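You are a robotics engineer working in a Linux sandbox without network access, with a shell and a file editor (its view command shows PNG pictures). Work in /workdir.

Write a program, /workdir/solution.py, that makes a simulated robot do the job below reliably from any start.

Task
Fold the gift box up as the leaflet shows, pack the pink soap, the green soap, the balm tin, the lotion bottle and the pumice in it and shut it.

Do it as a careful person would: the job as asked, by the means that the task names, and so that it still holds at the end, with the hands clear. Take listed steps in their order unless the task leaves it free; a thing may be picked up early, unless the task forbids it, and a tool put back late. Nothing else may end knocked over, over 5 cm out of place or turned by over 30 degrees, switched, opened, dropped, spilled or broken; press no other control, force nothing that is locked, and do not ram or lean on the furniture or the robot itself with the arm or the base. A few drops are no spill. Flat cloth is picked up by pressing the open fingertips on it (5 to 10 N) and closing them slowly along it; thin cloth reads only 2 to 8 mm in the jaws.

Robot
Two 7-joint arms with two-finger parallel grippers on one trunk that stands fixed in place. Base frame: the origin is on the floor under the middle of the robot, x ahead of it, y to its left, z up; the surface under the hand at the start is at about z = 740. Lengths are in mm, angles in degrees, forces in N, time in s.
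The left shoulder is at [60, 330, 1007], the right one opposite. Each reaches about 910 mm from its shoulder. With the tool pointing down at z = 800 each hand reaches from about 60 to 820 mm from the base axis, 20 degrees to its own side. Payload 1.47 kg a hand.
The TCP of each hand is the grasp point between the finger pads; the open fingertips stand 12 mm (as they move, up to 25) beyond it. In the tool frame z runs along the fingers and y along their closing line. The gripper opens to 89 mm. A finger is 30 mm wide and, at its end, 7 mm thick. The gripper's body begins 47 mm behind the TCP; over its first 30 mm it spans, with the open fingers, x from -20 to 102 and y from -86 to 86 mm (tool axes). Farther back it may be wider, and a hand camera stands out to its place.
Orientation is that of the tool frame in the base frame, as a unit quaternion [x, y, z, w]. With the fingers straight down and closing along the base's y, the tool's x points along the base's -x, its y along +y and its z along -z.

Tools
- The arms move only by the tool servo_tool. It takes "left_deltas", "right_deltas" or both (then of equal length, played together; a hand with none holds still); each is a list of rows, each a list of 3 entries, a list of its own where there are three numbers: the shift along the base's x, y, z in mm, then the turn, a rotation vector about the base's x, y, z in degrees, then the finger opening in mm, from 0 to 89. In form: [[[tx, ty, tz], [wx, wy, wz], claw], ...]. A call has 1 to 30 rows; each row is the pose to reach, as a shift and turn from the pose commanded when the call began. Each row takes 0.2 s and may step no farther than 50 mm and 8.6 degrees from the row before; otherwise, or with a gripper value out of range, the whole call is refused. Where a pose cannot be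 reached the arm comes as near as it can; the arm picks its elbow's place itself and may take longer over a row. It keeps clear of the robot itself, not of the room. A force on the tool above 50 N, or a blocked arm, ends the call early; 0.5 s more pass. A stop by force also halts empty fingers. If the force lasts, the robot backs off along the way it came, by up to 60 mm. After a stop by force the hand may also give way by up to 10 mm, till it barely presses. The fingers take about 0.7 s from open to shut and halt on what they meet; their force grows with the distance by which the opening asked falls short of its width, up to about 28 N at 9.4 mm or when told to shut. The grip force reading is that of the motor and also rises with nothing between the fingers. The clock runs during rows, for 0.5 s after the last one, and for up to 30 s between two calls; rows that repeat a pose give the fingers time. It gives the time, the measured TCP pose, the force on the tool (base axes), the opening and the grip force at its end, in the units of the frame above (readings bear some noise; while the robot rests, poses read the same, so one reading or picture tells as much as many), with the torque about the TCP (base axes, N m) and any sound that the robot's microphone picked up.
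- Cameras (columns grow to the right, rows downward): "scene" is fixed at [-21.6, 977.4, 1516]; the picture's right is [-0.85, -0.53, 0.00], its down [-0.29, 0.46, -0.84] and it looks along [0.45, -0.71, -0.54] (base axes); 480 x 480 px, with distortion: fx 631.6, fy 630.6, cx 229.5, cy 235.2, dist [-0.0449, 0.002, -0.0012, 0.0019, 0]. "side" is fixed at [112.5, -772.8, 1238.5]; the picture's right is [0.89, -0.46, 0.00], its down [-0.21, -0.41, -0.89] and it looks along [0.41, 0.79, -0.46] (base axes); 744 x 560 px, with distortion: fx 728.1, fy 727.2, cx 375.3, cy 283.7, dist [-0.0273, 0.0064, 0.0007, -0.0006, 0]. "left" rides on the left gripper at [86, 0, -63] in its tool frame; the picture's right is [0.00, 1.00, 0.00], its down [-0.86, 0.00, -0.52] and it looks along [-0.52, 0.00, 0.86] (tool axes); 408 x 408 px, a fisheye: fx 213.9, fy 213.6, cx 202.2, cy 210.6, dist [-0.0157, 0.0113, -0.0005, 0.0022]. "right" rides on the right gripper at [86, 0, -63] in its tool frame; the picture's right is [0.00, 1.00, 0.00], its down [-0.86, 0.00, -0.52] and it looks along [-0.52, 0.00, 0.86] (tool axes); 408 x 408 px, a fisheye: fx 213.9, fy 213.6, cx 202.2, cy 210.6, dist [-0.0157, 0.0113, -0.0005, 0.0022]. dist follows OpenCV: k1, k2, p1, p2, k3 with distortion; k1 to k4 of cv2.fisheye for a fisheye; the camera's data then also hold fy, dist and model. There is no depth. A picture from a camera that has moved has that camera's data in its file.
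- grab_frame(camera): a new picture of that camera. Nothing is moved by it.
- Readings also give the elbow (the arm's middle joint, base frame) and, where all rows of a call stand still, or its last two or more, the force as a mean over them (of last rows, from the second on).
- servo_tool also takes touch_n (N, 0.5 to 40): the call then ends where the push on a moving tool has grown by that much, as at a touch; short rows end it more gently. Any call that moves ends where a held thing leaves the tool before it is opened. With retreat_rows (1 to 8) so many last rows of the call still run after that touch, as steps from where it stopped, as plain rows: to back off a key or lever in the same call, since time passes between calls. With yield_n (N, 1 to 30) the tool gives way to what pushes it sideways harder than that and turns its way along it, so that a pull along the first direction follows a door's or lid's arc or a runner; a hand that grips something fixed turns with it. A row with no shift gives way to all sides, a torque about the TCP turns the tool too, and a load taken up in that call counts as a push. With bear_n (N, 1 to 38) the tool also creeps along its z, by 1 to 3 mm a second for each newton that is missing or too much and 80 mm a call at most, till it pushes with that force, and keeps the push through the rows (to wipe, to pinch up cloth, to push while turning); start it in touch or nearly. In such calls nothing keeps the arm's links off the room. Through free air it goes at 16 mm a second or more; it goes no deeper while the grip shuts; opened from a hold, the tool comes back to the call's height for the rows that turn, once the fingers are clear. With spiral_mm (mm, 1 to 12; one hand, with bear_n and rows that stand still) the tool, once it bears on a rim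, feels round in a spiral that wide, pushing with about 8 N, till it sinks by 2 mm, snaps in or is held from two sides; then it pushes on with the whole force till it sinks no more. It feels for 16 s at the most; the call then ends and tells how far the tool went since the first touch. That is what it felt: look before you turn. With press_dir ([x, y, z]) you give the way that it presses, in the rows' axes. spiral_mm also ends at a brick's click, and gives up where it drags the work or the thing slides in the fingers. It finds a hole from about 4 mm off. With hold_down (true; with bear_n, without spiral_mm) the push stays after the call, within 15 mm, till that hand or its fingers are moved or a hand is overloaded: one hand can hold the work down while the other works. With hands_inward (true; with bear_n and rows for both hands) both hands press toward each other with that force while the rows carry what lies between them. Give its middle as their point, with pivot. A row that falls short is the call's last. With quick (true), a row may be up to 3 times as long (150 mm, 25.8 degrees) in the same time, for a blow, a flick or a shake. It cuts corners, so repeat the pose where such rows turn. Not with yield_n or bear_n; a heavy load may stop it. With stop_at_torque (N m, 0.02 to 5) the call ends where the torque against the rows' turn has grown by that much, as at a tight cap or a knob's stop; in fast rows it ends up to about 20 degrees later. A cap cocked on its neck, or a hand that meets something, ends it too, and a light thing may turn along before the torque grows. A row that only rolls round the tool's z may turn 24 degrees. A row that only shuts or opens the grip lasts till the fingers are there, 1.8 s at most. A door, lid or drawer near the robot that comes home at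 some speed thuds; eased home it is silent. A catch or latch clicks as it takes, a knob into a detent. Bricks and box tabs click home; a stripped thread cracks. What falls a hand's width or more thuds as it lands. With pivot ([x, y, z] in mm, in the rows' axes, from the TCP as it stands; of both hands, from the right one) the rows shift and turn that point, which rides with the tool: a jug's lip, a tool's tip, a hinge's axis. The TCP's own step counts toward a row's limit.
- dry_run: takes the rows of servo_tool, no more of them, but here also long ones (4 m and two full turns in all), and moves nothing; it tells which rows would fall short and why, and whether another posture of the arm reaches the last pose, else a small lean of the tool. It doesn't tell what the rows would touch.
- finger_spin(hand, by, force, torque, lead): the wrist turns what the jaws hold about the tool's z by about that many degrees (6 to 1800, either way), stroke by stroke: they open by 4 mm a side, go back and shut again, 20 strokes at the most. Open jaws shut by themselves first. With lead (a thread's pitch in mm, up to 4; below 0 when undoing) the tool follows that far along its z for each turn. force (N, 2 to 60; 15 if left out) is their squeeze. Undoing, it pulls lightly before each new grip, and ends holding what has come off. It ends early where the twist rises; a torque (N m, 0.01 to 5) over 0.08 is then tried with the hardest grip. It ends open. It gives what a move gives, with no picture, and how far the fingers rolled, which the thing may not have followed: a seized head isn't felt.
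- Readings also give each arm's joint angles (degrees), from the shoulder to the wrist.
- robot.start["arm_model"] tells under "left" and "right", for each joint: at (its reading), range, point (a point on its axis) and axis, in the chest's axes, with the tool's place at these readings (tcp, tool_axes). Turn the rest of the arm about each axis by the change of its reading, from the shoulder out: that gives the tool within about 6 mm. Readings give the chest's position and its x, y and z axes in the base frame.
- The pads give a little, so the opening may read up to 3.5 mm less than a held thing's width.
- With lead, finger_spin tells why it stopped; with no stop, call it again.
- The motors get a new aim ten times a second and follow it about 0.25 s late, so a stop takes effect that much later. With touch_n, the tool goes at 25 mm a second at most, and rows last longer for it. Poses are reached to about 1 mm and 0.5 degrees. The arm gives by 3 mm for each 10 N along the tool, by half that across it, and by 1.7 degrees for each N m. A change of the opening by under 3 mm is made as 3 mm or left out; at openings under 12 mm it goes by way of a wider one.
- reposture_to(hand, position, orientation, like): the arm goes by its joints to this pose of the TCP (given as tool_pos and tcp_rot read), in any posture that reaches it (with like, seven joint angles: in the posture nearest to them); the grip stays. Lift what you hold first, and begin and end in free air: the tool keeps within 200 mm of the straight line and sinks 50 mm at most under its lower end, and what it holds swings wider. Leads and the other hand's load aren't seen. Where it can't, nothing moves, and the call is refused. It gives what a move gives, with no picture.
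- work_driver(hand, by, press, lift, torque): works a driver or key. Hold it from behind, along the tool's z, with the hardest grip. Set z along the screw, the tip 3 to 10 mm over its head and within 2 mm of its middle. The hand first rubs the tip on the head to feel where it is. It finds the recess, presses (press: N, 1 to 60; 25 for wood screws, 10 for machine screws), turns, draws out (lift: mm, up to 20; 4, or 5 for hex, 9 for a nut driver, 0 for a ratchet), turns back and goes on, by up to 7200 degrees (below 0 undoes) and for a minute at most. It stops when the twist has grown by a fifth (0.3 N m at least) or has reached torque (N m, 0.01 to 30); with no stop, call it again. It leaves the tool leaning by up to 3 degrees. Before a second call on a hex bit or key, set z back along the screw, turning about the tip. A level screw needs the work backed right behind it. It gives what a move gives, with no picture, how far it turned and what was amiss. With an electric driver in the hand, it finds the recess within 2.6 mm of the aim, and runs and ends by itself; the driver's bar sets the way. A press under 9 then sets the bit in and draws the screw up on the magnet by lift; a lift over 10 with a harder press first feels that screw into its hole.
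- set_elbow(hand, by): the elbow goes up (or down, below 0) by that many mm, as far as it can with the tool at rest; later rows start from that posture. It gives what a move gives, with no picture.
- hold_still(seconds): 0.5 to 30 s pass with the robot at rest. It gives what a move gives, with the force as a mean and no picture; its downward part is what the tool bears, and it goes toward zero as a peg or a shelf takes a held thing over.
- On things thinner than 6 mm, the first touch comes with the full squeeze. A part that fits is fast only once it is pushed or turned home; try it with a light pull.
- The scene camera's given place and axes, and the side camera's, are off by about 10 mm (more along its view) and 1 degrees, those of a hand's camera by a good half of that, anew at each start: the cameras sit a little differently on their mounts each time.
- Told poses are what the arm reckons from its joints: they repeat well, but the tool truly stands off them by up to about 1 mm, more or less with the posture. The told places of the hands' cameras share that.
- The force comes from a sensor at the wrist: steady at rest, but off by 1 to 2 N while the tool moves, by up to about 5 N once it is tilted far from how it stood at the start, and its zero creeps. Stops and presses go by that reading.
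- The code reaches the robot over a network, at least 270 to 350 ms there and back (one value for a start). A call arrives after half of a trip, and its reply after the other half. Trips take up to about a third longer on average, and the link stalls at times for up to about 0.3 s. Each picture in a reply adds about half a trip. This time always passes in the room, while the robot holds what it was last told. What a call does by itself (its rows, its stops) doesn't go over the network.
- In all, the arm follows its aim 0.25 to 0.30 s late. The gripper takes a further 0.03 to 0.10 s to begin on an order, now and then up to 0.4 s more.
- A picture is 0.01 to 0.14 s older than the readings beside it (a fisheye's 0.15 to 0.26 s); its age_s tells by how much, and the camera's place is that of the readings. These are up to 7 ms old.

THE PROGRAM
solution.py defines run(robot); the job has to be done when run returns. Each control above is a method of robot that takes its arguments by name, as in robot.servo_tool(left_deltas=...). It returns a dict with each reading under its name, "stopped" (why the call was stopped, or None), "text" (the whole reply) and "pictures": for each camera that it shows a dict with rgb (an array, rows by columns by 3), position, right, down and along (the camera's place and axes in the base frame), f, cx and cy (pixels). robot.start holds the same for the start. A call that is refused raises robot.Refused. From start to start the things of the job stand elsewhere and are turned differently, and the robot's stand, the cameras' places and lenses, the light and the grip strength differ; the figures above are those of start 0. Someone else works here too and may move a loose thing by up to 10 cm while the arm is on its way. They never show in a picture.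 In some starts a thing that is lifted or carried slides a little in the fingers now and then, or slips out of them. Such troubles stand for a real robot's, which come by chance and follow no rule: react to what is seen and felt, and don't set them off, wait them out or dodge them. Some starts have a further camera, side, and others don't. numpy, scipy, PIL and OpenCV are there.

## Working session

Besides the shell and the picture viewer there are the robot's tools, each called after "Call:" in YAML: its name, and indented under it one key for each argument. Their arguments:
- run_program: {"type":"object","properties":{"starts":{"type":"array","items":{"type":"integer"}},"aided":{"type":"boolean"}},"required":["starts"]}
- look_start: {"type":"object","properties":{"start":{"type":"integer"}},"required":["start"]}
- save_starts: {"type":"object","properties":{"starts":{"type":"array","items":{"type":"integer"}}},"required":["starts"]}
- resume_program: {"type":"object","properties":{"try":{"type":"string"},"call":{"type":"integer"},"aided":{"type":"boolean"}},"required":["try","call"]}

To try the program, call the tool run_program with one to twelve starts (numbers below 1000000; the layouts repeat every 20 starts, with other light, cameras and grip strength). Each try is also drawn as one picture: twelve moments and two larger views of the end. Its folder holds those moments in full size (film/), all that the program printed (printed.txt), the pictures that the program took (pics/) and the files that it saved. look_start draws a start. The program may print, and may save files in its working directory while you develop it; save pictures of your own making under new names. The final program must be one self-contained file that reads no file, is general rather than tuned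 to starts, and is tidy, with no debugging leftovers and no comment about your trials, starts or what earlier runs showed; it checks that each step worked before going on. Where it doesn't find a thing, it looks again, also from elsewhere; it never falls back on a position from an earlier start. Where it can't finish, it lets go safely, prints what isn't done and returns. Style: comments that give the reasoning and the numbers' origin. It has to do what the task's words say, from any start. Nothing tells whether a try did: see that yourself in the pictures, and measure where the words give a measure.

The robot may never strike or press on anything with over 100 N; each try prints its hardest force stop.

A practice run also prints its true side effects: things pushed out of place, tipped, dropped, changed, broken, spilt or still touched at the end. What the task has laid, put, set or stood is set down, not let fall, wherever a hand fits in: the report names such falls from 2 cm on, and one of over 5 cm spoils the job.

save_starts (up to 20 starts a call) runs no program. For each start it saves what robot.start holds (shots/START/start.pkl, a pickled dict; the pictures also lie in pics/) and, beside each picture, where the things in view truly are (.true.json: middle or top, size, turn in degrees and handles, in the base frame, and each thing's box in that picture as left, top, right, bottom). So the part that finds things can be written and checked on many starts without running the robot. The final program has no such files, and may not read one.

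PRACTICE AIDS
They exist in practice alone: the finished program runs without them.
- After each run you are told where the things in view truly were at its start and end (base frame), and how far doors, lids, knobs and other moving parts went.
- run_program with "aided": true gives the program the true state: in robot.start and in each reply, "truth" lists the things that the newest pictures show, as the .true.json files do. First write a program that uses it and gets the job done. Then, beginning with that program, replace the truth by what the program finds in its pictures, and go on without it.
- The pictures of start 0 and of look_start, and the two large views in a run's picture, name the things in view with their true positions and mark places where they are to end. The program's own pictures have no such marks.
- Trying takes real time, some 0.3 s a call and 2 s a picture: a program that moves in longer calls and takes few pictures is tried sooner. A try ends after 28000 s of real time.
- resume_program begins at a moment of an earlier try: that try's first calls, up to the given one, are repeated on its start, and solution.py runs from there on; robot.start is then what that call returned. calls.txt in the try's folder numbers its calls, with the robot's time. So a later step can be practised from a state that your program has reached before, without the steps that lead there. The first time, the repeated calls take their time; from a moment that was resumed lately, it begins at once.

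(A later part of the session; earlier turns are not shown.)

```bash
cd /workdir/dev; cat prim.py; cat cam.py
```

```text
TABLE=740.
def sind(a): return math.sin(math.radians(a))
def cosd(a): return math.cos(math.radians(a))
class Box:
    def __init__(s,c,yaw): s.c=np.array([c[0],c[1],TABLE]); s.yaw=yaw; s.X=U(yaw); s.Y=U(yaw+90)
    def at(s,x,y,z=0): return s.c+x*s.X+y*s.Y+z*Z
    def dir(s,a): return U(s.yaw+a)
    def local(s,p): d=np.asarray(p)-s.c; return np.array([d@s.X,d@s.Y,d[2]])
    def ori(s,az,lean=0,toward=0): return ori(s.yaw+az,lean,s.yaw+toward)
def truebox(g):
    t=g.T['gift box']; yaw=t['yaw']
    return Box(t['centre'],yaw)
TIP=23.6
def tcp(tip,R,w=0): return np.asarray(tip)-R[:,2]*tipz(w)
def tip(g,h):
    p,R=g.pose(h); return p+R[:,2]*tipz(g.claw[h])
SIDE={'left':-1,'right':1}
def travel(g,h,t,R,w=0,z=130):
    """up, over and down to the fingertip place t"""
    p0,R0=g.cmd[h]; p=tcp(t,R,w); zs=TABLE+z+TIP
    top=max(p[2],zs)
    g.play({h:[(np.r_[p0[:2],max(p0[2],zs)],R0,None),(np.r_[p[:2],top],R,w)]+[(p+Z*d,R,w) for d in (42,20,7,0) if p[2]+d<top or d==0]})
def slide(g,b,goal,h='left',at=(0,50)):
    d=wrap(goal.yaw-b.yaw); az=-d/2
    R=ori(az)
    travel(g,h,b.at(*at,12),R,80)
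    g.by(h,-Z*16,touch_n=3,step=3); g.say('touch',h)
    g.by(h,-Z*3); g.say('press',h)
    p=g.cmd[h][0]; q=goal.at(*at); q[2]=p[2]
    g.go(h,q,ori(az+d),step=15,ang=4); g.say('slid',h)
    g.by(h,Z*40); g.angles()
def hold(g,h,b,x,y,az,lean,toward,force=28,z=130):
    R=b.ori(az,lean,toward)
    travel(g,h,b.at(x,y,16),R,0,z)
    g.by(h,-Z*20,touch_n=3,step=3); p0=g.pose(h)[0]; g.angles('touched')
    g.play({h:[(None,None,None)]*8},bear_n=force,hold_down=True,press_dir=[0,0,-1],yield_n=1); g.say(f'hold {g.pose(h)[0]-p0}',h); g.angles()
def release(g,h,up=100):
    g.sync(h); g.by(h,Z*up); g.sync(h)
def press_to(g,h,target,n,tries=2,tol=0.7):
    """go on along n until the measured fingertip is at target"""
    for i in range(tries):
        e=(target-tip(g,h))@n
        if abs(e)<tol: break
        g.by(h,n*e,step=4)
def raise_edge(g,h,b,hinge,out,L,push,to=42,az=None,half=15.):
    n=b.dir(out); R=b.ori(out if az is None else az); H=b.at(*hinge)
    P=lambda r,z:tcp(H+n*(r+half)+Z*z,R)
    def log(tag): g.say(f'{tag} r {(tip(g,h)-H)@n-half:.1f} z {tip(g,h)[2]-TABLE:.1f} Fn {(g.F(h)-F0)@n:.1f}',h)
    travel(g,h,H+n*(L+half+7)+Z*9,R); F0=g.F(h)
    r=g.by(h,-Z*13,touch_n=2.5,step=2.5); z0=tip(g,h)[2]-TABLE
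    log('table')
    g.play({h:[(P(L+6,z0-0.6),R,0),(P(L-6,z0-0.6),R,0)]},step=2.5); log('edge')
    p=g.cmd[h][0]
    way=[(p,R,0)]*3+[(p+n*L*(cosd(t)-1)+Z*L*sind(t),R,0) for t in np.arange(2,to+1,2)]
    g.play({h:way},bear_n=push,press_dir=(-n).tolist()); log('arc'); g.angles()
    return P
def wait(g,s):
    g.last=g.r.hold_still(seconds=s); g.note(g.last); g.n+=1
def arc(P,r,a,b,w=0):
    return [(P(r*cosd(t)+1.3*sind(t),1.3+r*sind(t)-1.3*cosd(t)),None,w) for t in np.linspace(a,b,int(abs(b-a)/9)+2)]
def overfold(g,h,b,hinge,out,L,final,hold_s=(),az=None,first=True):
    n=b.dir(out); R=b.ori(out if az is None else az); H=b.at(*hinge)
    P=lambda r,z:tcp(H+n*(r+15)+Z*z,R); r=0.72*L
    way=[(P(L+6,L*0.8),R,0),(P(L+6,6),R,0),(P(L*0.85,7),R,0),(P(L*0.68,L*0.35),R,0)] if first else []
    g.play({h:way+arc(P,r,55 if first else 45,final)},step=10); g.say('over',h); g.angles()
    for s in hold_s: wait(g,s)
    g.play({h:arc(P,r,final,40)}); g.angles('let go')
def fold_ear(g,h,b,sx,sy,final):
    H=b.at(sx*96.5,-69.6 if sy<0 else 72,14); R=b.ori(0 if sx>0 else 180)
    def P(a,gap=0):
        d=-sx*sind(a)*b.X+sy*cosd(a)*b.Y; n=sx*cosd(a)*b.X+sy*sind(a)*b.Y
        return H+d*34+n*(15+gap)
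    travel(g,h,P(0,30),R,z=75)
    g.play({h:[(tcp(P(a),R),R,0) for a in np.linspace(0,final,14)]},step=10); g.say('ear',h); g.angles()
    g.play({h:[(tcp(P(a),R),R,0) for a in np.linspace(final,50,8)]}); g.angles('let go')
def fold_flap(g,h,b,hinge,out,L,final,dwell=0,push=12,half=15.,az=None,part=None,lean=0,toward=0,rr=0.72,back=True,slow=(3,8,13,18,24,32,45),near=False):
    n=b.dir(out); tg=np.cross(Z,n); R=b.ori(out if az is None else az,lean,toward); H=b.at(*hinge)
    P=lambda r,z:tcp(H+n*(r+half)+Z*z,R)
    def log(tag):
        t=tip(g,h); F=g.F(h)-F0
        print(f'  [{g.n}] {tag:6s} r {(t-H)@n-half:5.1f} z {t[2]-TABLE:5.2f} Fn {F@n:5.1f} Fz {F[2]:5.1f} Ft {F@tg:5.1f} ang',[g.T.get(q,{}).get('now') for q in part.split(',')],g.T['gift box']['centre'],g.last['time'])
    if near: g.go(h,P(L+7,9),R)
    else: travel(g,h,H+n*(L+half+7)+Z*9,R)
    F0=g.F(h)
    g.by(h,-Z*13,touch_n=2.5,step=2.5); z0=tip(g,h)[2]-TABLE; log('table')
    for attempt in range(4):
        g.play({h:[(P(L+6,z0-0.4),R,0),(P(L-4,z0-0.4),R,0)]},step=2.5); log('edge')
        for i in range(4):
            F=g.F(h)-F0; miss=push-(F@n-0.5*max(0,F[2]))
            if miss<2: break
            g.by(h,-n*min(4,miss/2),step=2); log('more')
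        p=g.cmd[h][0].copy(); t0=0; ok=True
        for t1 in slow:
            g.play({h:[(p+n*L*(cosd(t)-1)+Z*L*sind(t),R,0) for t in np.linspace(t0,t1,4)[1:]]}); log(f'up {t1}')
            F=g.F(h)-F0; t0=t1
            if F@n<0.25*push: ok=False; break
            p+=-n*np.clip((push-F@n)/2.5,-1.5,2)+tg*np.clip(F@tg/5,-1,1)
        if ok: break
        if attempt==1: raise Exception('no lift')
        g.go(h,P(L+6,tip(g,h)[2]-TABLE),R)
    r=rr*L
    g.play({h:[(P(1.3,r),R,0)]+arc(P,r,90,final)},step=7); log('over')
    if dwell: wait(g,dwell)
    if back: g.play({h:arc(P,r,final,45)}); log('let go'); g.angles()
    return P
def state(g,b,h,tag,parts):
    F=g.F(h); print(f'  [{g.n}] {tag} tip',b.local(tip(g,h)),'F',np.array([F@b.X,F@b.Y,F[2]]),'w',g.last[h+'_width'],' '.join(f"{k}={g.T[k]['now']}" for k in parts if k in g.T),g.T['gift box']['centre'],[l for l in g.last['text'].split('\n') if 'sound' in l or 'click' in l])
FRONT=['front wall','wall top','inner wall','left side','right side','left front ear','right front ear']
def drag(g,h,b,goal,x,y,az,z=22):
    R=b.ori(az); d=wrap(goal.yaw-b.yaw)
    travel(g,h,b.at(x,y,z),R,36,z=90)
    p=g.cmd[h][0]
    g.go(h,p,R,0); g.say('pinch',h); g.angles()
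    q=goal.at(x,y); q[2]=p[2]+1
    g.go(h,q,goal.ori(az),0,step=15,ang=4); g.say('dragged',h); g.angles()
    g.go(h,None,None,30); g.by(h,Z*70); g.angles()
BACK=['back wall','lid','lid flap','left lid wing','right lid wing','left back ear','right back ear','left side','right side']
def state(g,b,h,tag,parts):
    F=g.F(h); print(f'  [{g.n}] {tag} tip',b.local(tip(g,h)),'F',np.array([F@b.X,F@b.Y,F[2]]),' '.join(f"{''.join(w[0] for w in k.split())}={g.T[k]['now']}" for k in parts if k in g.T),g.T['gift box']['centre'],g.T['gift box']['tilt'])
def refold(g,h,b,sx,final):
    sy=1; H=b.at(sx*96.5,72,14); R=b.ori(0 if sx>0 else 180)
    def P(a,gap=0):
        d=-sx*sind(a)*b.X+sy*cosd(a)*b.Y; n=sx*cosd(a)*b.X+sy*sind(a)*b.Y
        return H+d*34+n*(15+gap)
    travel(g,h,P(45),R,z=90)
    g.play({h:[(tcp(P(a),R),R,0) for a in np.linspace(45,final,12)]},step=9); state(g,b,h,'ear',BACK); wait(g,2)
    g.play({h:[(tcp(P(a),R),R,0) for a in np.linspace(final,60,8)]},step=9); state(g,b,h,'let go',BACK); g.by(h,Z*100)
def pack(g,h,b,name,x,y,az,width):
    t=g.T[name]; c=np.array(t['centre']); arm=math.degrees(math.atan2(c[1]-SH[h][1],c[0]-SH[h][0]))
    a=min((t['yaw'],t['yaw']+180),key=lambda a:abs(wrap(a-arm-70)))
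    R=ori(a); w=width+24
    travel(g,h,np.r_[c[:2],752],R,w,z=110); F0=g.F(h)
    g.go(h,None,None,width-10); g.say('grip '+name,h)
    g.by(h,Z*100); print('   weight',g.F(h)-F0,g.T[name]['centre'])
    R=b.ori(az); p=g.cmd[h][0]; q=tcp(b.at(x,y,18),R,width)
    g.play({h:[(np.r_[q[:2],p[2]],R,None),(q+Z*40,R,None),(q+Z*15,R,None),(q,R,None)]}); state(g,b,h,'over',[])
    g.by(h,-Z*16,touch_n=3,step=3); state(g,b,h,'down',[]); g.say('',h)
    g.go(h,None,None,width+6); state(g,b,h,'open',[]); g.by(h,Z*100); g.sync(h)
    print('   ',name,b.local(g.T[name]['centre']),g.T[name]['yaw'],g.T[name]['tilt'],g.T['gift box']['centre'],g.T['gift box']['yaw'])
import numpy as np, cv2, json, pickle
from PIL import Image
def project(c, P):
    P=np.asarray(P,float); sh=P.shape[:-1]; P=P.reshape(-1,3)-np.asarray(c['position'])
    x=P@np.asarray(c['right']); y=P@np.asarray(c['down']); z=P@np.asarray(c['along'])
    d=c.get('dist',[0]*5)
    if c.get('model')=='fisheye':
        r=np.hypot(x,y)+1e-12; t=np.arctan2(r,z); t2=t*t
        td=t*(1+t2*(d[0]+t2*(d[1]+t2*(d[2]+t2*d[3]))))
        u=x/r*td; v=y/r*td
    else:
        a=x/z;b=y/z;r2=a*a+b*b;k=1+r2*(d[0]+r2*(d[1]+r2*d[4]))
        u=a*k+2*d[2]*a*b+d[3]*(r2+2*a*a); v=b*k+d[2]*(r2+2*b*b)+2*d[3]*a*b
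    return np.stack([c['f']*u+c['cx'],c.get('fy',c['f'])*v+c['cy']],-1).reshape(sh+(2,))
def rays(c,uv):
    uv=np.asarray(uv,float).reshape(-1,2)
    u=(uv[:,0]-c['cx'])/c['f']; v=(uv[:,1]-c['cy'])/c.get('fy',c['f']); d=c['dist']
    if c['model']=='fisheye':
        td=np.hypot(u,v)+1e-12; t=td.copy()
        for _ in range(20):
            t2=t*t; t=td/(1+t2*(d[0]+t2*(d[1]+t2*(d[2]+t2*d[3]))))
        L=np.stack([u/td*np.sin(t),v/td*np.sin(t),np.cos(t)],1)
    else:
        q=cv2.undistortPoints(np.stack([u,v],1)[:,None],np.eye(3),np.array(d,float))[:,0]
        L=np.c_[q,np.ones(len(q))]; L/=np.linalg.norm(L,axis=1)[:,None]
    return L@np.array([c['right'],c['down'],c['along']])
def onplane(c,uv,z):
    r=rays(c,uv); p=np.asarray(c['position']); return p+r*((z-p[2])/r[:,2])[:,None]
def load(png):
    c=json.load(open(png[:-4]+'.json')); c['rgb']=np.array(Image.open(png).convert('RGB')); return c
def warp(c,origin,ex,ey,w,h,s):
    u,v=np.meshgrid(np.arange(w),np.arange(h))
    P=np.asarray(origin)+u[...,None]/s*np.asarray(ex)+v[...,None]/s*np.asarray(ey)
    q=project(c,P).astype(np.float32)
    return cv2.remap(c['rgb'],q[...,0],q[...,1],cv2.INTER_CUBIC)
```

```bash
cd /workdir/dev; for f in e5.py e13.py e17.py e4.py e3.py e2.py tops.py mk.sh mont.py; do echo "#### $f"; cat $f; done
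```

```text
#### e5.py
def run(robot):
    g=Rig(robot); h='right'; g.look('right'); b=truebox(g); R=b.ori(-90)
    def still(h,n,**kw): g.play({h:[(None,None,None)]*n},**kw); state(g,b,h,str(kw)[:30],FRONT)
    X=25
    def go(L,step=5):
        g.play({h:[(tcp(b.at(X,Y,z),R),R,0) for Y,z in L]},step=step); state(g,b,h,L[-1],FRONT)
    go([(-91,59),(-75,64),(-55,71),(-36,62),(-22,55)])
    go([(-25,37),(-30,29)],3); go([(-37,23),(-44,18),(-50,15)],3); go([(-54,11),(-58,9)],2)
    still(h,8,bear_n=10,press_dir=(-b.Y).tolist())
    still(h,12,bear_n=20,press_dir=[0,0,-1],hold_down=True)
    g.sync('left'); RL=b.ori(90,35,180); R0=g.cmd['left'][1]
    g.play({'left':[(tcp(b.at(0,48,75),R0),R0,0),(tcp(b.at(-85,40,85),RL),RL,0),(tcp(b.at(-85,-70,85),RL),RL,0),(tcp(b.at(-78,-70,64),RL),RL,0)]},step=25); state(g,b,'left','above',FRONT)
    g.by('left',-Z*12,touch_n=3,step=3); state(g,b,'left','touch',FRONT)
    for f in (12,20,30):
        still('left',8,bear_n=f,press_dir=[0,0,-1]); print(g.extra()); state(g,b,h,'worker',FRONT)
    g.look('side'); g.look('scene'); g.look('right')
    release(g,'left',30); state(g,b,h,'presser off',FRONT)
    g.sync(h); g.by(h,Z*4); g.by(h,b.Y*25+Z*10); state(g,b,h,'off',FRONT)
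    g.look('right')
#### e13.py
def run(robot):
    g=Rig(robot); g.look('right'); b=truebox(g)
    g.go('right',[520,-150,900],ori(-90)); g.fly('left',[600,400,900],ori(45))
    hold(g,'right',b,15,178,-60,30,-30,force=34); b=truebox(g)
    g.go('left',b.at(0,330,130),b.ori(90)); g.look('left')
    fold_flap(g,'left',b,(0,260.2),90,40,172,dwell=5,push=13,part='lid flap,lid,back wall',slow=(4,10,18,30,45))
    fold_flap(g,'left',b,(-92,205),180,39,90,push=11,part='left lid wing,lid,back wall',slow=(4,10,18,30,45),back=False)
    g.by('left',-b.X*40); g.by('left',Z*120); g.angles()
    release(g,'right',100); b=truebox(g)
    hold(g,'right',b,40,-10,0,30,0,force=20); b=truebox(g)
    refold(g,'left',b,-1,160)
    release(g,'right',100); g.go('right',b.at(190,150,150),b.ori(0))
    hold(g,'left',b,-20,190,180,30,180,force=30); b=truebox(g); g.look('right')
    fold_flap(g,'right',b,(92,205),0,39,90,push=11,part='right lid wing,lid,back wall',slow=(4,10,18,30,45),back=False)
    g.by('right',b.X*40); g.by('right',Z*120); g.angles()
    release(g,'left',100); b=truebox(g)
    hold(g,'left',b,-30,-20,-90,25,195,force=25); b=truebox(g); h='right'
    refold(g,'right',b,1,156)
    R=b.ori(90,8,90)
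    travel(g,h,b.at(100,185,16)-Z*0,R,70,z=90); state(g,b,h,'over wing',BACK)
    p=tcp(b.at(92,185,16),R)
    g.play({h:[(p,R,40),(p,R,20),(p,R,0)]}); g.go(h,None,None,0); state(g,b,h,'pinched',BACK)
    p0,R0=g.cmd[h]; H=b.at(0,73.6,1.5)
    a0=0
    for a1 in (35,65,80,89):
        g.play({h:[(H+rot(b.X*a)@(p0-H),rot(b.X*a)@R0,0) for a in np.linspace(a0,a1,6)[1:]]},step=12); a0=a1
        state(g,b,h,f'{a1}',BACK)
    wait(g,8)
    g.play({h:[(H+rot(b.X*a)@(p0-H),rot(b.X*a)@R0,0) for a in np.linspace(a0,45,7)[1:]]},step=12); state(g,b,h,'back',BACK)
    g.by(h,b.X*8,claw=70); state(g,b,h,'open',BACK)
    g.by(h,-g.cmd[h][1][:,2]*70); state(g,b,h,'out',BACK)
    release(g,'left',120); g.go('left',[420,480,950],ori(0))
    g.fly(h,[500,-200,950],ori(90)); g.look('right'); b=truebox(g)
    pack(g,h,b,'lotion bottle',-36,33,180,32)
    pack(g,h,b,'balm tin',46,35,-90,44)
    pack(g,h,b,'pink soap',-54,-24,-90,38)
    pack(g,h,b,'green soap',54,-24,-90,38)
    pack(g,h,b,'pumice',0,-22,-90,38)
    g.by(h,Z*60); g.look('scene'); g.look('right'); g.angles()
#### e17.py
def run(robot):
    g=Rig(robot); g.look('right'); b=truebox(g); S=100; HH=26; LEAN=8
    SX={'left':-1,'right':1}; R={'left':b.ori(180,LEAN,180),'right':b.ori(0,LEAN,0)}
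    def P(h,bw,l,x,hh=HH,dz=0,dy=0):
        a=bw+l
        y=73.6+48.6*cosd(bw)+S*cosd(a)-hh*sind(a); z=1.3+48.6*sind(bw)+S*sind(a)+hh*cosd(a)
        return tcp(b.at(SX[h]*x,y+dy,z+dz)+15*R[h][:,0],R[h])
    def both(L,tag,step=9):
        g.play({h:[(P(h,*q),R[h],0) for q in L] for h in SX},step=step)
        for h in SX: state(g,b,h,tag,BACK)
    a0=38.7
    for h in ('right','left'):
        travel(g,h,P(h,a0,0,136,HH-14)+R[h][:,2]*23.6,R[h],z=170)
    g.look('left'); g.look('right')
    both([(a0,0,92+39*cosd(t),HH+39*(sind(t)-1)) for t in (40,50,60,70,80,88)],'in')
    X=91
    both([(a0,0,X)],'squeeze'); g.look('scene')
    both([(a0,0,X,HH,0,70)],'drag'); g.look('scene'); b=Box(b.at(0,70),b.yaw)
    for a1 in (55,70,80,90):
        both([(a,0,X,HH,0,0) for a in np.linspace(a0,a1,5)[1:]],f'bw {a1}'); a0=a1
    g.look('scene'); g.look('right'); a0=0
    for a1 in (10,20,30,40,50,62):
        both([(90,a,X,HH,0,-a/3) for a in np.linspace(a0,a1,4)[1:]],f'lid {a1}'); a0=a1
        if a1 in (30,62): g.look('scene'); g.look('right')
    b=Box(b.at(0,-a0/3),b.yaw); both([(90,a0,97)],'loose'); both([(90,a0,125)],'off'); wait(g,3); g.look('scene'); g.look('right'); state(g,b,'left','later',BACK)
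    g.by('right',Z*40+b.X*80); b=truebox(g)
    if g.T['lid']['now']<30: return
    h='left'; g.by(h,Z*110); R=b.ori(90)
    Q=lambda a:tcp(b.at(-10,73.6-116*sind(a)+15+1.3*cosd(a),50+116*cosd(a)+1.3*sind(a)),R)
    g.go(h,Q(40)+Z*30,R); g.go(h,Q(40),R); a0=40
    for a1 in (65,78,86,91):
        g.play({h:[(Q(a),R,0) for a in np.linspace(a0,a1,4)[1:]]},step=12); a0=a1
        state(g,b,h,f'lid {a1}',BACK)
        if np.linalg.norm(g.F(h))>15: break
    g.by(h,Z*100); g.look('scene'); state(g,b,h,'later',BACK)
    for i in range(2): wait(g,10); g.look('scene'); state(g,b,h,'later',BACK)
    g.look('right')
#### e4.py
def run(robot):
    g=Rig(robot); h='left'; b=Box((436,160),-58); part='left side'; L=47.8; half=15
    n=b.dir(180); H=b.at(-96.5,0); F0=0
    def log(tag):
        p,Rm=g.pose(h); t=tip(g,h); F=g.F(h)-F0
        print(f'  {tag:6s} r {(t-H)@n-half:5.1f} z {t[2]-TABLE:5.2f} Fn {F@n:5.1f} Fz {F[2]:5.1f} Ft {F@np.cross(Z,n):5.1f} tilt {math.degrees(math.asin(-Rm[:,2]@n)):5.2f} {math.degrees(math.asin(-Rm[:,2]@np.cross(Z,n))):5.2f} ang',g.T.get(part,{}).get('now'),g.T['gift box']['centre'],g.last[h+'_joint angles'],g.last['time'])
    p,R=g.cmd[h]; log('start')
    g.play({h:[(p,R,0)]*3+[(p+n*L*(cosd(t)-1)+Z*L*sind(t),R,0) for t in np.arange(2,42.1,2)]},bear_n=11,press_dir=(-n).tolist()); log('arc')
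    g.look('left'); g.look('scene'); log('end')
#### e3.py
def run(robot):
    g=Rig(robot); g.look('side'); b=truebox(g)
    hold(g,'right',b,10,0,0,15,0)
    b=truebox(g); h='left'
    raise_edge(g,h,b,(-96.5,0),180,47.8,11)
    overfold(g,h,b,(-96.5,0),180,47.8,132,(10,))
    fold_ear(g,'left',b,-1,-1,155)
    fold_ear(g,'left',b,-1,1,155)
    travel(g,'left',b.at(-170,0,130),b.ori(180))
    g.look('side');g.angles()
#### e2.py
def run(robot):
    g=Rig(robot)
    g.look('side')
    C,yaw=g.box(); X=U(yaw); Y=U(yaw+90)
    B=lambda x,y,z:C+x*X+y*Y+z*Z
    g.play({'left':[(None,None,None)]*3},bear_n=22,hold_down=True,press_dir=[0,0,-1])
    for name,R,w,off,push in (('side',ori(yaw),0,np.array([-15,0,23.6]),8),('pad7',ori(yaw+90,7,yaw),45,np.array([0,22.5,23.8]),4),('pad7',ori(yaw+90,7,yaw),45,np.array([0,22.5,23.8]),8)):
        o=R@off; lo=0 if w==0 else 0.85
        g.go('right',B(153,0,15)-o,R,w); F0=g.F('right')
        def log(tag):
            p,Rm=g.pose('right'); t=p+Rm@off-C; c=g.cmd['right'][0]+o-C; F=g.F('right')-F0; a=g.T['right side']['now']; ar=math.radians(a)
            print(f"[{g.n}] {name} {tag} tip {t@X:.1f} {t[2]:.1f} cmd {c@X:.1f} {c[2]:.1f} F {F@X:.1f} {F[2]:.1f} ang {a} Fperp {F@X*math.sin(ar)-F[2]*math.cos(ar):.2f} corner {96.5+47.8*math.cos(ar)+1.3*math.sin(ar):.1f} {1.3+47.8*math.sin(ar)-1.3*math.cos(ar):.1f} tilt {np.linalg.norm(rvec(Rm@R.T)):.1f}",g.extra())
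        g.go('right',B(150,0,lo-1)-o,step=4); log('table')
        g.go('right',B(144.3-push,0,lo-1)-o,step=2); log('push')
        for t in (4,8,12,18,25,35):
            a=math.radians(t); r=47.8-push
            g.go('right',B(96.5+r*math.cos(a),0,lo+47.8*math.sin(a))-o,step=1.5); log(t)
            if t>8 and g.T['right side']['now']<1: break
        if g.T['right side']['now']>20: break
        g.by('right',X*30+Z*10); g.angles()
    g.look('side'); g.angles()
#### tops.py
import sys; sys.path.insert(0,'/workdir/dev')
from cam import *
out=[]
for s in range(20):
    c=load(f'/workdir/shots/{s}/pics/000_scene.png')
    # top view: up = +x, left = +y
    sc=0.3; im=warp(c,[1150,850,740],[0,-1,0],[-1,0,0],int(1450*sc),int(1100*sc),sc).copy()
    for x in range(200,1101,200): cv2.line(im,(0,int((1150-x)*sc)),(im.shape[1],int((1150-x)*sc)),(255,0,0),1)
    for y in range(-400,801,200): cv2.line(im,(int((850-y)*sc),0),(int((850-y)*sc),im.shape[0]),(0,0,255) if y else (0,255,0),1)
    cv2.putText(im,str(s),(5,25),0,1,(255,255,255),2); out.append(im)
Image.fromarray(np.vstack([np.hstack(out[i:i+4]) for i in range(0,20,4)])).save('/workdir/m.png')
#### mk.sh
#!/bin/bash
cd /workdir/dev; cat base1.py arm.py clear.py prim.py $1 > ../solution.py; python3 -m py_compile ../solution.py
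#### mont.py
import sys,glob
from PIL import Image
fs=sys.argv[2:]; ims=[Image.open(f).convert('RGB') for f in fs]
H=560; ims=[i.resize((int(i.width*H/i.height),H),Image.LANCZOS) for i in ims]
rows=[[]]; 
for i in ims:
    if sum(j.width for j in rows[-1])+i.width>1900: rows.append([])
    rows[-1].append(i)
W=max(sum(j.width for j in r) for r in rows); o=Image.new('RGB',(W,H*len(rows)))
for y,r in enumerate(rows):
    x=0
    for j in r: o.paste(j,(x,y*H)); x+=j.width
o.save(sys.argv[1])
```

```bash
cd /workdir; ls shots/0 shots/0/pics; cat shots/0/pics/*left.true.json | head -150; cat shots/0/pics/*left.json; ls runs/042_start0 runs/042_start0/pics | head -30
```

```text
shots/0:
pics
start.pkl

shots/0/pics:
000_left.json
000_left.png
000_left.true.json
000_right.json
000_right.png
000_right.true.json
000_scene.json
000_scene.png
000_scene.true.json
000_side.json
000_side.png
000_side.true.json
{"time_s": 0.0, "things": [{"name": "gift box", "centre": [453.0, 130.0, 741.0], "size": [193.0, 148.0, 3.0], "yaw": -54.0, "tilt": 0, "foot_top_z": [740.0, 743.0], "box": [156, 74, 310, 213]}, {"name": "pink soap", "centre": [478.0, -309.0, 759.0], "size": [56.0, 38.0, 20.0], "yaw": -30.0, "tilt": 0, "foot_top_z": [749.0, 769.0], "box": [5, 161, 25, 194]}, {"name": "gift box inside", "top": [454.0, 131.0, 743.0], "size": [166.0, 111.0], "yaw": -54.0}, {"name": "green soap", "centre": [622.0, -300.0, 759.0], "size": [56.0, 38.0, 20.0], "yaw": -30.0, "tilt": 0, "foot_top_z": [749.0, 769.0], "box": [31, 222, 48, 248]}, {"name": "balm tin", "centre": [579.0, -373.0, 758.0], "size": [44.0, 44.0, 19.0], "yaw": -30.0, "tilt": 0, "foot_top_z": [749.0, 768.0], "box": [6, 210, 22, 229]}, {"name": "lotion bottle", "centre": [522.0, -242.0, 759.0], "size": [74.0, 32.0, 21.0], "yaw": -30.0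, "tilt": 0, "foot_top_z": [749.0, 770.0], "box": [33, 177, 51, 213]}, {"name": "pumice", "centre": [566.0, -176.0, 759.0], "size": [61.0, 38.0, 20.0], "yaw": -30.0, "tilt": 0, "foot_top_z": [749.0, 769.0], "box": [62, 200, 82, 230]}, {"name": "gift box right side", "centre": [525.0, 33.0, 741.0], "moves": "turns", "axis": [-0.8, -0.59, 0.0], "pivot": [510.0, 52.0, 741.0], "now": 0.0, "shut_open": [90.0, 0.0], "box": [136, 149, 211, 226]}, {"name": "gift box front wall", "centre": [374.0, 72.0, 741.0], "moves": "turns", "axis": [-0.59, 0.8, 0.0], "pivot": [393.0, 86.0, 741.0], "now": -0.0, "shut_open": [90.0, 0.0], "box": [135, 50, 270, 149]}, {"name": "gift box right front ear", "centre": [444.0, -26.0, 741.0], "handles": [[423.0, -36.0, 741.0]], "moves": "turns", "axis": [-0.59, 0.8, 0.0], "pivot": [468.0, -9.0, 741.0], "now": -0.0, "shut_open": [90.0, 0.0], "box": [115, 121, 158, 167]}, {"name": "gift box wall top", "centre": [352.0, 55.0, 741.0], "moves": "turns", "axis": [-0.59, 0.8, 0.0], "pivot": [355.0, 58.0, 741.0], "now": -0.0, "shut_open": [90.0, 0.0], "box": [136, 46, 248, 123]}, {"name": "gift box inner wall", "centre": [330.0, 39.0, 741.0], "handles": [[318.0, 30.0, 741.0]], "moves": "turns", "axis": [-0.59, 0.8, 0.0], "pivot": [349.0, 53.0, 741.0], "now": -0.0, "shut_open": [90.0, 0.0], "box": [115, 24, 245, 122]}, {"name": "gift box back wall", "centre": [532.0, 188.0, 741.0], "moves": "turns", "axis": [0.59, -0.8, 0.0], "pivot": [512.0, 174.0, 741.0], "now": -0.0, "shut_open": [90.0, 0.0], "box": [212, 151, 318, 231]}, {"name": "gift box right back ear", "centre": [603.0, 91.0, 741.0], "handles": [[617.0, 107.0, 741.0]], "moves": "turns", "axis": [0.59, -0.8, 0.0], "pivot": [582.0, 75.0, 741.0], "now": 0.0, "shut_open": [90.0, 0.0], "box": [190, 214, 227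, 242]}, {"name": "gift box left side", "centre": [381.0, 227.0, 741.0], "moves": "turns", "axis": [0.8, 0.59, 0.0], "pivot": [396.0, 208.0, 741.0], "now": 0.0, "shut_open": [90.0, 0.0], "box": [261, 58, 331, 156]}, {"name": "gift box left front ear", "centre": [301.0, 168.0, 741.0], "handles": [[288.0, 146.0, 741.0]], "moves": "turns", "axis": [-0.59, 0.8, 0.0], "pivot": [324.0, 186.0, 741.0], "now": -0.0, "shut_open": [90.0, 0.0], "box": [240, 31, 291, 80]}]}{"position": [370.0, 76.8, 1063.3], "right": [-0.0014, 1.0, -0.0022], "down": [0.8568, 0.0023, 0.5157], "along": [0.5157, -0.0012, -0.8568], "f": 213.9, "cx": 202.2, "cy": 210.6, "fy": 213.6, "dist": [-0.0157, 0.0113, -0.0005, 0.0022], "model": "fisheye", "age_s": 0.2}runs/042_start0:
calls.txt
film
film.png
pics
printed.txt
solution.py

runs/042_start0/pics:
295_right.json
295_right.png
296_right.json
296_right.png
300_left.json
300_left.png
301_right.json
301_right.png
304_scene.json
304_scene.png
306_scene.json
306_scene.png
311_scene.json
311_scene.png
312_right.json
312_right.png
316_scene.json
316_scene.png
317_right.json
317_right.png
321_scene.json
```

```bash
cd /workdir/dev; python3 tops.py; for f in e6.py e7.py e8.py e9.py e10.py e11.py e12.py; do echo "#### $f"; cat $f; done
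```

```text
#### e6.py
def run(robot):
    g=Rig(robot); g.look('right'); b=truebox(g)
    g.by('left',Z*100+np.array([60,100,0]))
    g.by('right',Z*90)
    goal=Box((365,170),-90)
    drag(g,'right',b,goal,96.5,0,-90)
    g.look('right'); b=truebox(g); print(b.c,b.yaw)
    g.go('right',[520,-150,900],ori(-90))
    g.fly('left',[560,200,900],ori(90)); g.look('left'); print(g.T.keys())
    for k,t in g.T.items():
        if 'lid' in k or 'wing' in k: print(t)
    hold(g,'left',b,-20,190,180,30,180,force=30)
    g.go('right',b.at(160,205,120),b.ori(0)); g.look('right'); print([t['name'] for t in g.last['truth']])
    P=fold_flap(g,'right',b,(91,205),0,41,130,part='right lid wing,lid,back wall',back=False)
    r=0.72*41
    for a0,a1 in((130,150),(150,160),(160,170)):
        g.play({'right':arc(P,r,a0,a1)},step=5); g.say(f'{a1}','right'); g.angles()
    wait(g,5)
    g.play({'right':arc(P,r,170,45)}); g.angles('let go')
    g.look('scene'); g.look('side')
#### e7.py
def run(robot):
    g=Rig(robot); g.look('left'); b=truebox(g); h='left'
    for z in (100,70,50,35,20,10):
        g.go(h,tcp(b.at(0,322,z),b.ori(90)),step=10); g.say(z,h); print(g.last['left_joint angles'],g.F('right'))
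    fold_flap(g,'left',b,(0,260.2),90,40,172,dwell=5,push=14,part='lid flap,lid,back wall',near=True)
    fold_flap(g,'left',b,(-92,205),180,40,165,dwell=3,push=11,part='left lid wing,lid,back wall')
    g.by('left',Z*120); release(g,'right',120); g.angles()
    g.look('scene'); g.look('side'); g.look('left')
#### e8.py
def run(robot):
    g=Rig(robot); g.look('left'); b=truebox(g); h='left'
    g.by(h,b.Y*60+Z*50,step=9); g.angles()
    fold_flap(g,'left',b,(-92,205),180,40,162,dwell=3,push=11,part='left lid wing,lid,back wall')
    g.by('left',Z*120); release(g,'right',120); g.angles(); b=truebox(g)
    g.go('left',b.at(-40,260,150),b.ori(90))
    R=b.ori(-20,35,-50)
    travel(g,'right',b.at(50,-68,66),R)
    g.by('right',-Z*20,touch_n=3,step=3)
    g.play({'right':[(None,None,None)]*8},bear_n=20,hold_down=True,press_dir=[0,0,-1],yield_n=1); state(g,b,'right','hold',BACK)
    g.look('left')
    P=fold_flap(g,h,b,(0,73.6),90,187.5,90,push=7,rr=0.88,slow=(3,8,15,25,35,45,58),part='back wall,lid,lid flap',back=False)
    state(g,b,h,'up',BACK); g.look('scene'); g.look('side')
#### e9.py
def refold(g,h,b,sx,final):
    sy=1; H=b.at(sx*96.5,72,14); R=b.ori(0 if sx>0 else 180)
    def P(a,gap=0):
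        d=-sx*sind(a)*b.X+sy*cosd(a)*b.Y; n=sx*cosd(a)*b.X+sy*sind(a)*b.Y
        return H+d*34+n*(15+gap)
    travel(g,h,P(45),R,z=90)
    g.play({h:[(tcp(P(a),R),R,0) for a in np.linspace(45,final,12)]},step=9); state(g,b,h,'ear',BACK); wait(g,2)
    g.play({h:[(tcp(P(a),R),R,0) for a in np.linspace(final,60,8)]},step=9); state(g,b,h,'let go',BACK); g.by(h,Z*100)
def run(robot):
    g=Rig(robot); g.look('right'); b=truebox(g); h='right'
    hold(g,'right',b,40,-10,0,30,0,force=20); b=truebox(g)
    refold(g,'left',b,-1,162)
    release(g,'right',100); g.go('right',b.at(170,150,150),b.ori(0))
    hold(g,'left',b,-40,10,180,30,180,force=20)
    b=truebox(g); g.look('right')
    refold(g,'right',b,1,162)
    R=b.ori(90,8,90)
    travel(g,h,b.at(90,185,16),R,40,z=90); state(g,b,h,'over wing',BACK)
    g.go(h,None,None,0); state(g,b,h,'pinched',BACK)
    p0,R0=g.cmd[h]; H=b.at(0,73.6,2)
    a0=0
    for a1 in (10,20,35,50,65,78,88):
        g.play({h:[(H+rot(b.X*a)@(p0-H),rot(b.X*a)@R0,0) for a in np.linspace(a0,a1,4)[1:]]},step=12); a0=a1
        state(g,b,h,f'{a1}',BACK); print('      ',g.last['right_joint angles'],g.last['right_torque'])
    wait(g,5)
    g.play({h:[(H+rot(b.X*a)@(p0-H),rot(b.X*a)@R0,0) for a in np.linspace(a0,50,7)[1:]]},step=12); state(g,b,h,'back',BACK)
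    g.go(h,None,None,30); state(g,b,h,'open',BACK)
    g.by(h,-g.cmd[h][1][:,2]*60); state(g,b,h,'out',BACK)
    g.look('scene')
#### e10.py
def pack(g,h,b,name,x,y,az,width):
    t=g.T[name]; c=np.array(t['centre']); arm=math.degrees(math.atan2(c[1]-SH[h][1],c[0]-SH[h][0]))
    a=min((t['yaw'],t['yaw']+180),key=lambda a:abs(wrap(a-arm-70)))
    R=ori(a); w=width+24
    travel(g,h,np.r_[c[:2],752],R,w,z=110); F0=g.F(h)
    g.go(h,None,None,width-10); g.say('grip '+name,h)
    g.by(h,Z*100); print('   weight',g.F(h)-F0,g.T[name]['centre'])
    R=b.ori(az); p=g.cmd[h][0]; q=tcp(b.at(x,y,18),R,width)
    g.play({h:[(np.r_[q[:2],p[2]],R,None),(q+Z*40,R,None),(q+Z*15,R,None),(q,R,None)]}); state(g,b,h,'over',[])
    g.by(h,-Z*16,touch_n=3,step=3); state(g,b,h,'down',[]); g.say('',h)
    g.go(h,None,None,width+6); state(g,b,h,'open',[]); g.by(h,Z*100); g.sync(h)
    print('   ',name,b.local(g.T[name]['centre']),g.T[name]['yaw'],g.T[name]['tilt'],g.T['gift box']['centre'],g.T['gift box']['yaw'])
def run(robot):
    g=Rig(robot); g.look('right'); b=truebox(g); h='right'
    R=b.ori(90,8,90)
    travel(g,h,b.at(90,185,16),R,40,z=90); state(g,b,h,'over wing',BACK)
    g.go(h,None,None,0); state(g,b,h,'pinched',BACK)
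    p0,R0=g.cmd[h]; H=b.at(0,73.6,1.5)
    a0=0
    for a1 in (35,65,80,89):
        g.play({h:[(H+rot(b.X*a)@(p0-H),rot(b.X*a)@R0,0) for a in np.linspace(a0,a1,6)[1:]]},step=12); a0=a1
        state(g,b,h,f'{a1}',BACK); print('      ',g.last['right_joint angles'],g.last['right_torque'])
    wait(g,8)
    g.play({h:[(H+rot(b.X*a)@(p0-H),rot(b.X*a)@R0,0) for a in np.linspace(a0,50,7)[1:]]},step=12); state(g,b,h,'back',BACK)
    g.go(h,None,None,30); state(g,b,h,'open',BACK)
    g.by(h,-g.cmd[h][1][:,2]*60); state(g,b,h,'out',BACK)
    release(g,'left',100); g.go('left',[450,480,950],ori(0))
    g.fly(h,[500,-200,950],ori(90)); g.look('right'); b=truebox(g)
    pack(g,h,b,'lotion bottle',-36,33,180,32)
    pack(g,h,b,'balm tin',46,35,-90,44)
    pack(g,h,b,'pink soap',-57,-24,-90,38)
    pack(g,h,b,'green soap',57,-24,-90,38)
    pack(g,h,b,'pumice',0,-22,-90,38)
    g.by(h,Z*60); g.look('right'); g.look('scene')
#### e11.py
def run(robot):
    g=Rig(robot); g.look('right'); b=truebox(g); h='left'
    R=b.ori(45,40,-45)
    travel(g,'right',b.at(96.5+3,-20-3,68),R,z=110)
    g.by('right',-Z*22,touch_n=3,step=3); state(g,b,'right','touch',BACK)
    g.play({'right':[(None,None,None)]*8},bear_n=12,hold_down=True,press_dir=[0,0,-1],yield_n=1); state(g,b,'right','hold',BACK)
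    R=b.ori(90)
    P=lambda a:tcp(b.at(-10,73.6+188*cosd(a)+15,188*sind(a)-22),R)
    travel(g,h,b.at(-10,73.6+188*cosd(20)+20,188*sind(20)-22),R,z=170); g.look('left'); g.look('right')
    a0=20
    for a1 in (40,60,70,80,90):
        g.play({h:[(P(a),R,0) for a in np.linspace(a0,a1,5)[1:]]},step=12); a0=a1; state(g,b,h,f'{a1}',BACK)
        if a1>=80: g.look('side'); g.look('right')
    Q=lambda a:tcp(b.at(-10,73.6-116*sind(a)+15+1.3*cosd(a),50+116*cosd(a)+1.3*sind(a)),R)
    a0=0
    for a1 in (15,30,42):
        g.play({h:[(Q(a),R,0) for a in np.linspace(a0,a1,4)[1:]]},step=12); a0=a1; state(g,b,h,f'lid {a1}',BACK)
    g.look('side'); g.look('scene'); g.look('right')
#### e12.py
def run(robot):
    g=Rig(robot); g.look('right'); b=truebox(g); h='left'
    g.by('right',Z*10+b.X*20); g.sync('right')
    g.go('right',b.at(190,-110,90),b.ori(135,35,-20)); g.look('right')
    R=b.ori(90)
    Q=lambda a:tcp(b.at(-10,73.6-116*sind(a)+15+1.3*cosd(a),50+116*cosd(a)+1.3*sind(a)),R)
    a0=42
    for a1 in (55,65,70,74,78,82,86,90):
        g.play({h:[(Q(a),R,0) for a in np.linspace(a0,a1,4)[1:]]},step=12); a0=a1; state(g,b,h,f'lid {a1}',BACK)
        if a1 in (70,78): g.look('side'); g.look('right')
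    g.play({h:[(None,None,None)]*8},bear_n=10,press_dir=[0,0,-1]); state(g,b,h,'press',BACK)
    g.look('side'); g.look('scene'); g.look('right')
    g.by(h,Z*6); g.sync(h); state(g,b,h,'up',BACK)
    g.by(h,Z*60,step=8); state(g,b,h,'up',BACK); wait(g,5); state(g,b,h,'later',BACK)
    g.look('side'); g.look('scene'); g.look('right'); state(g,b,h,'later',BACK)
```

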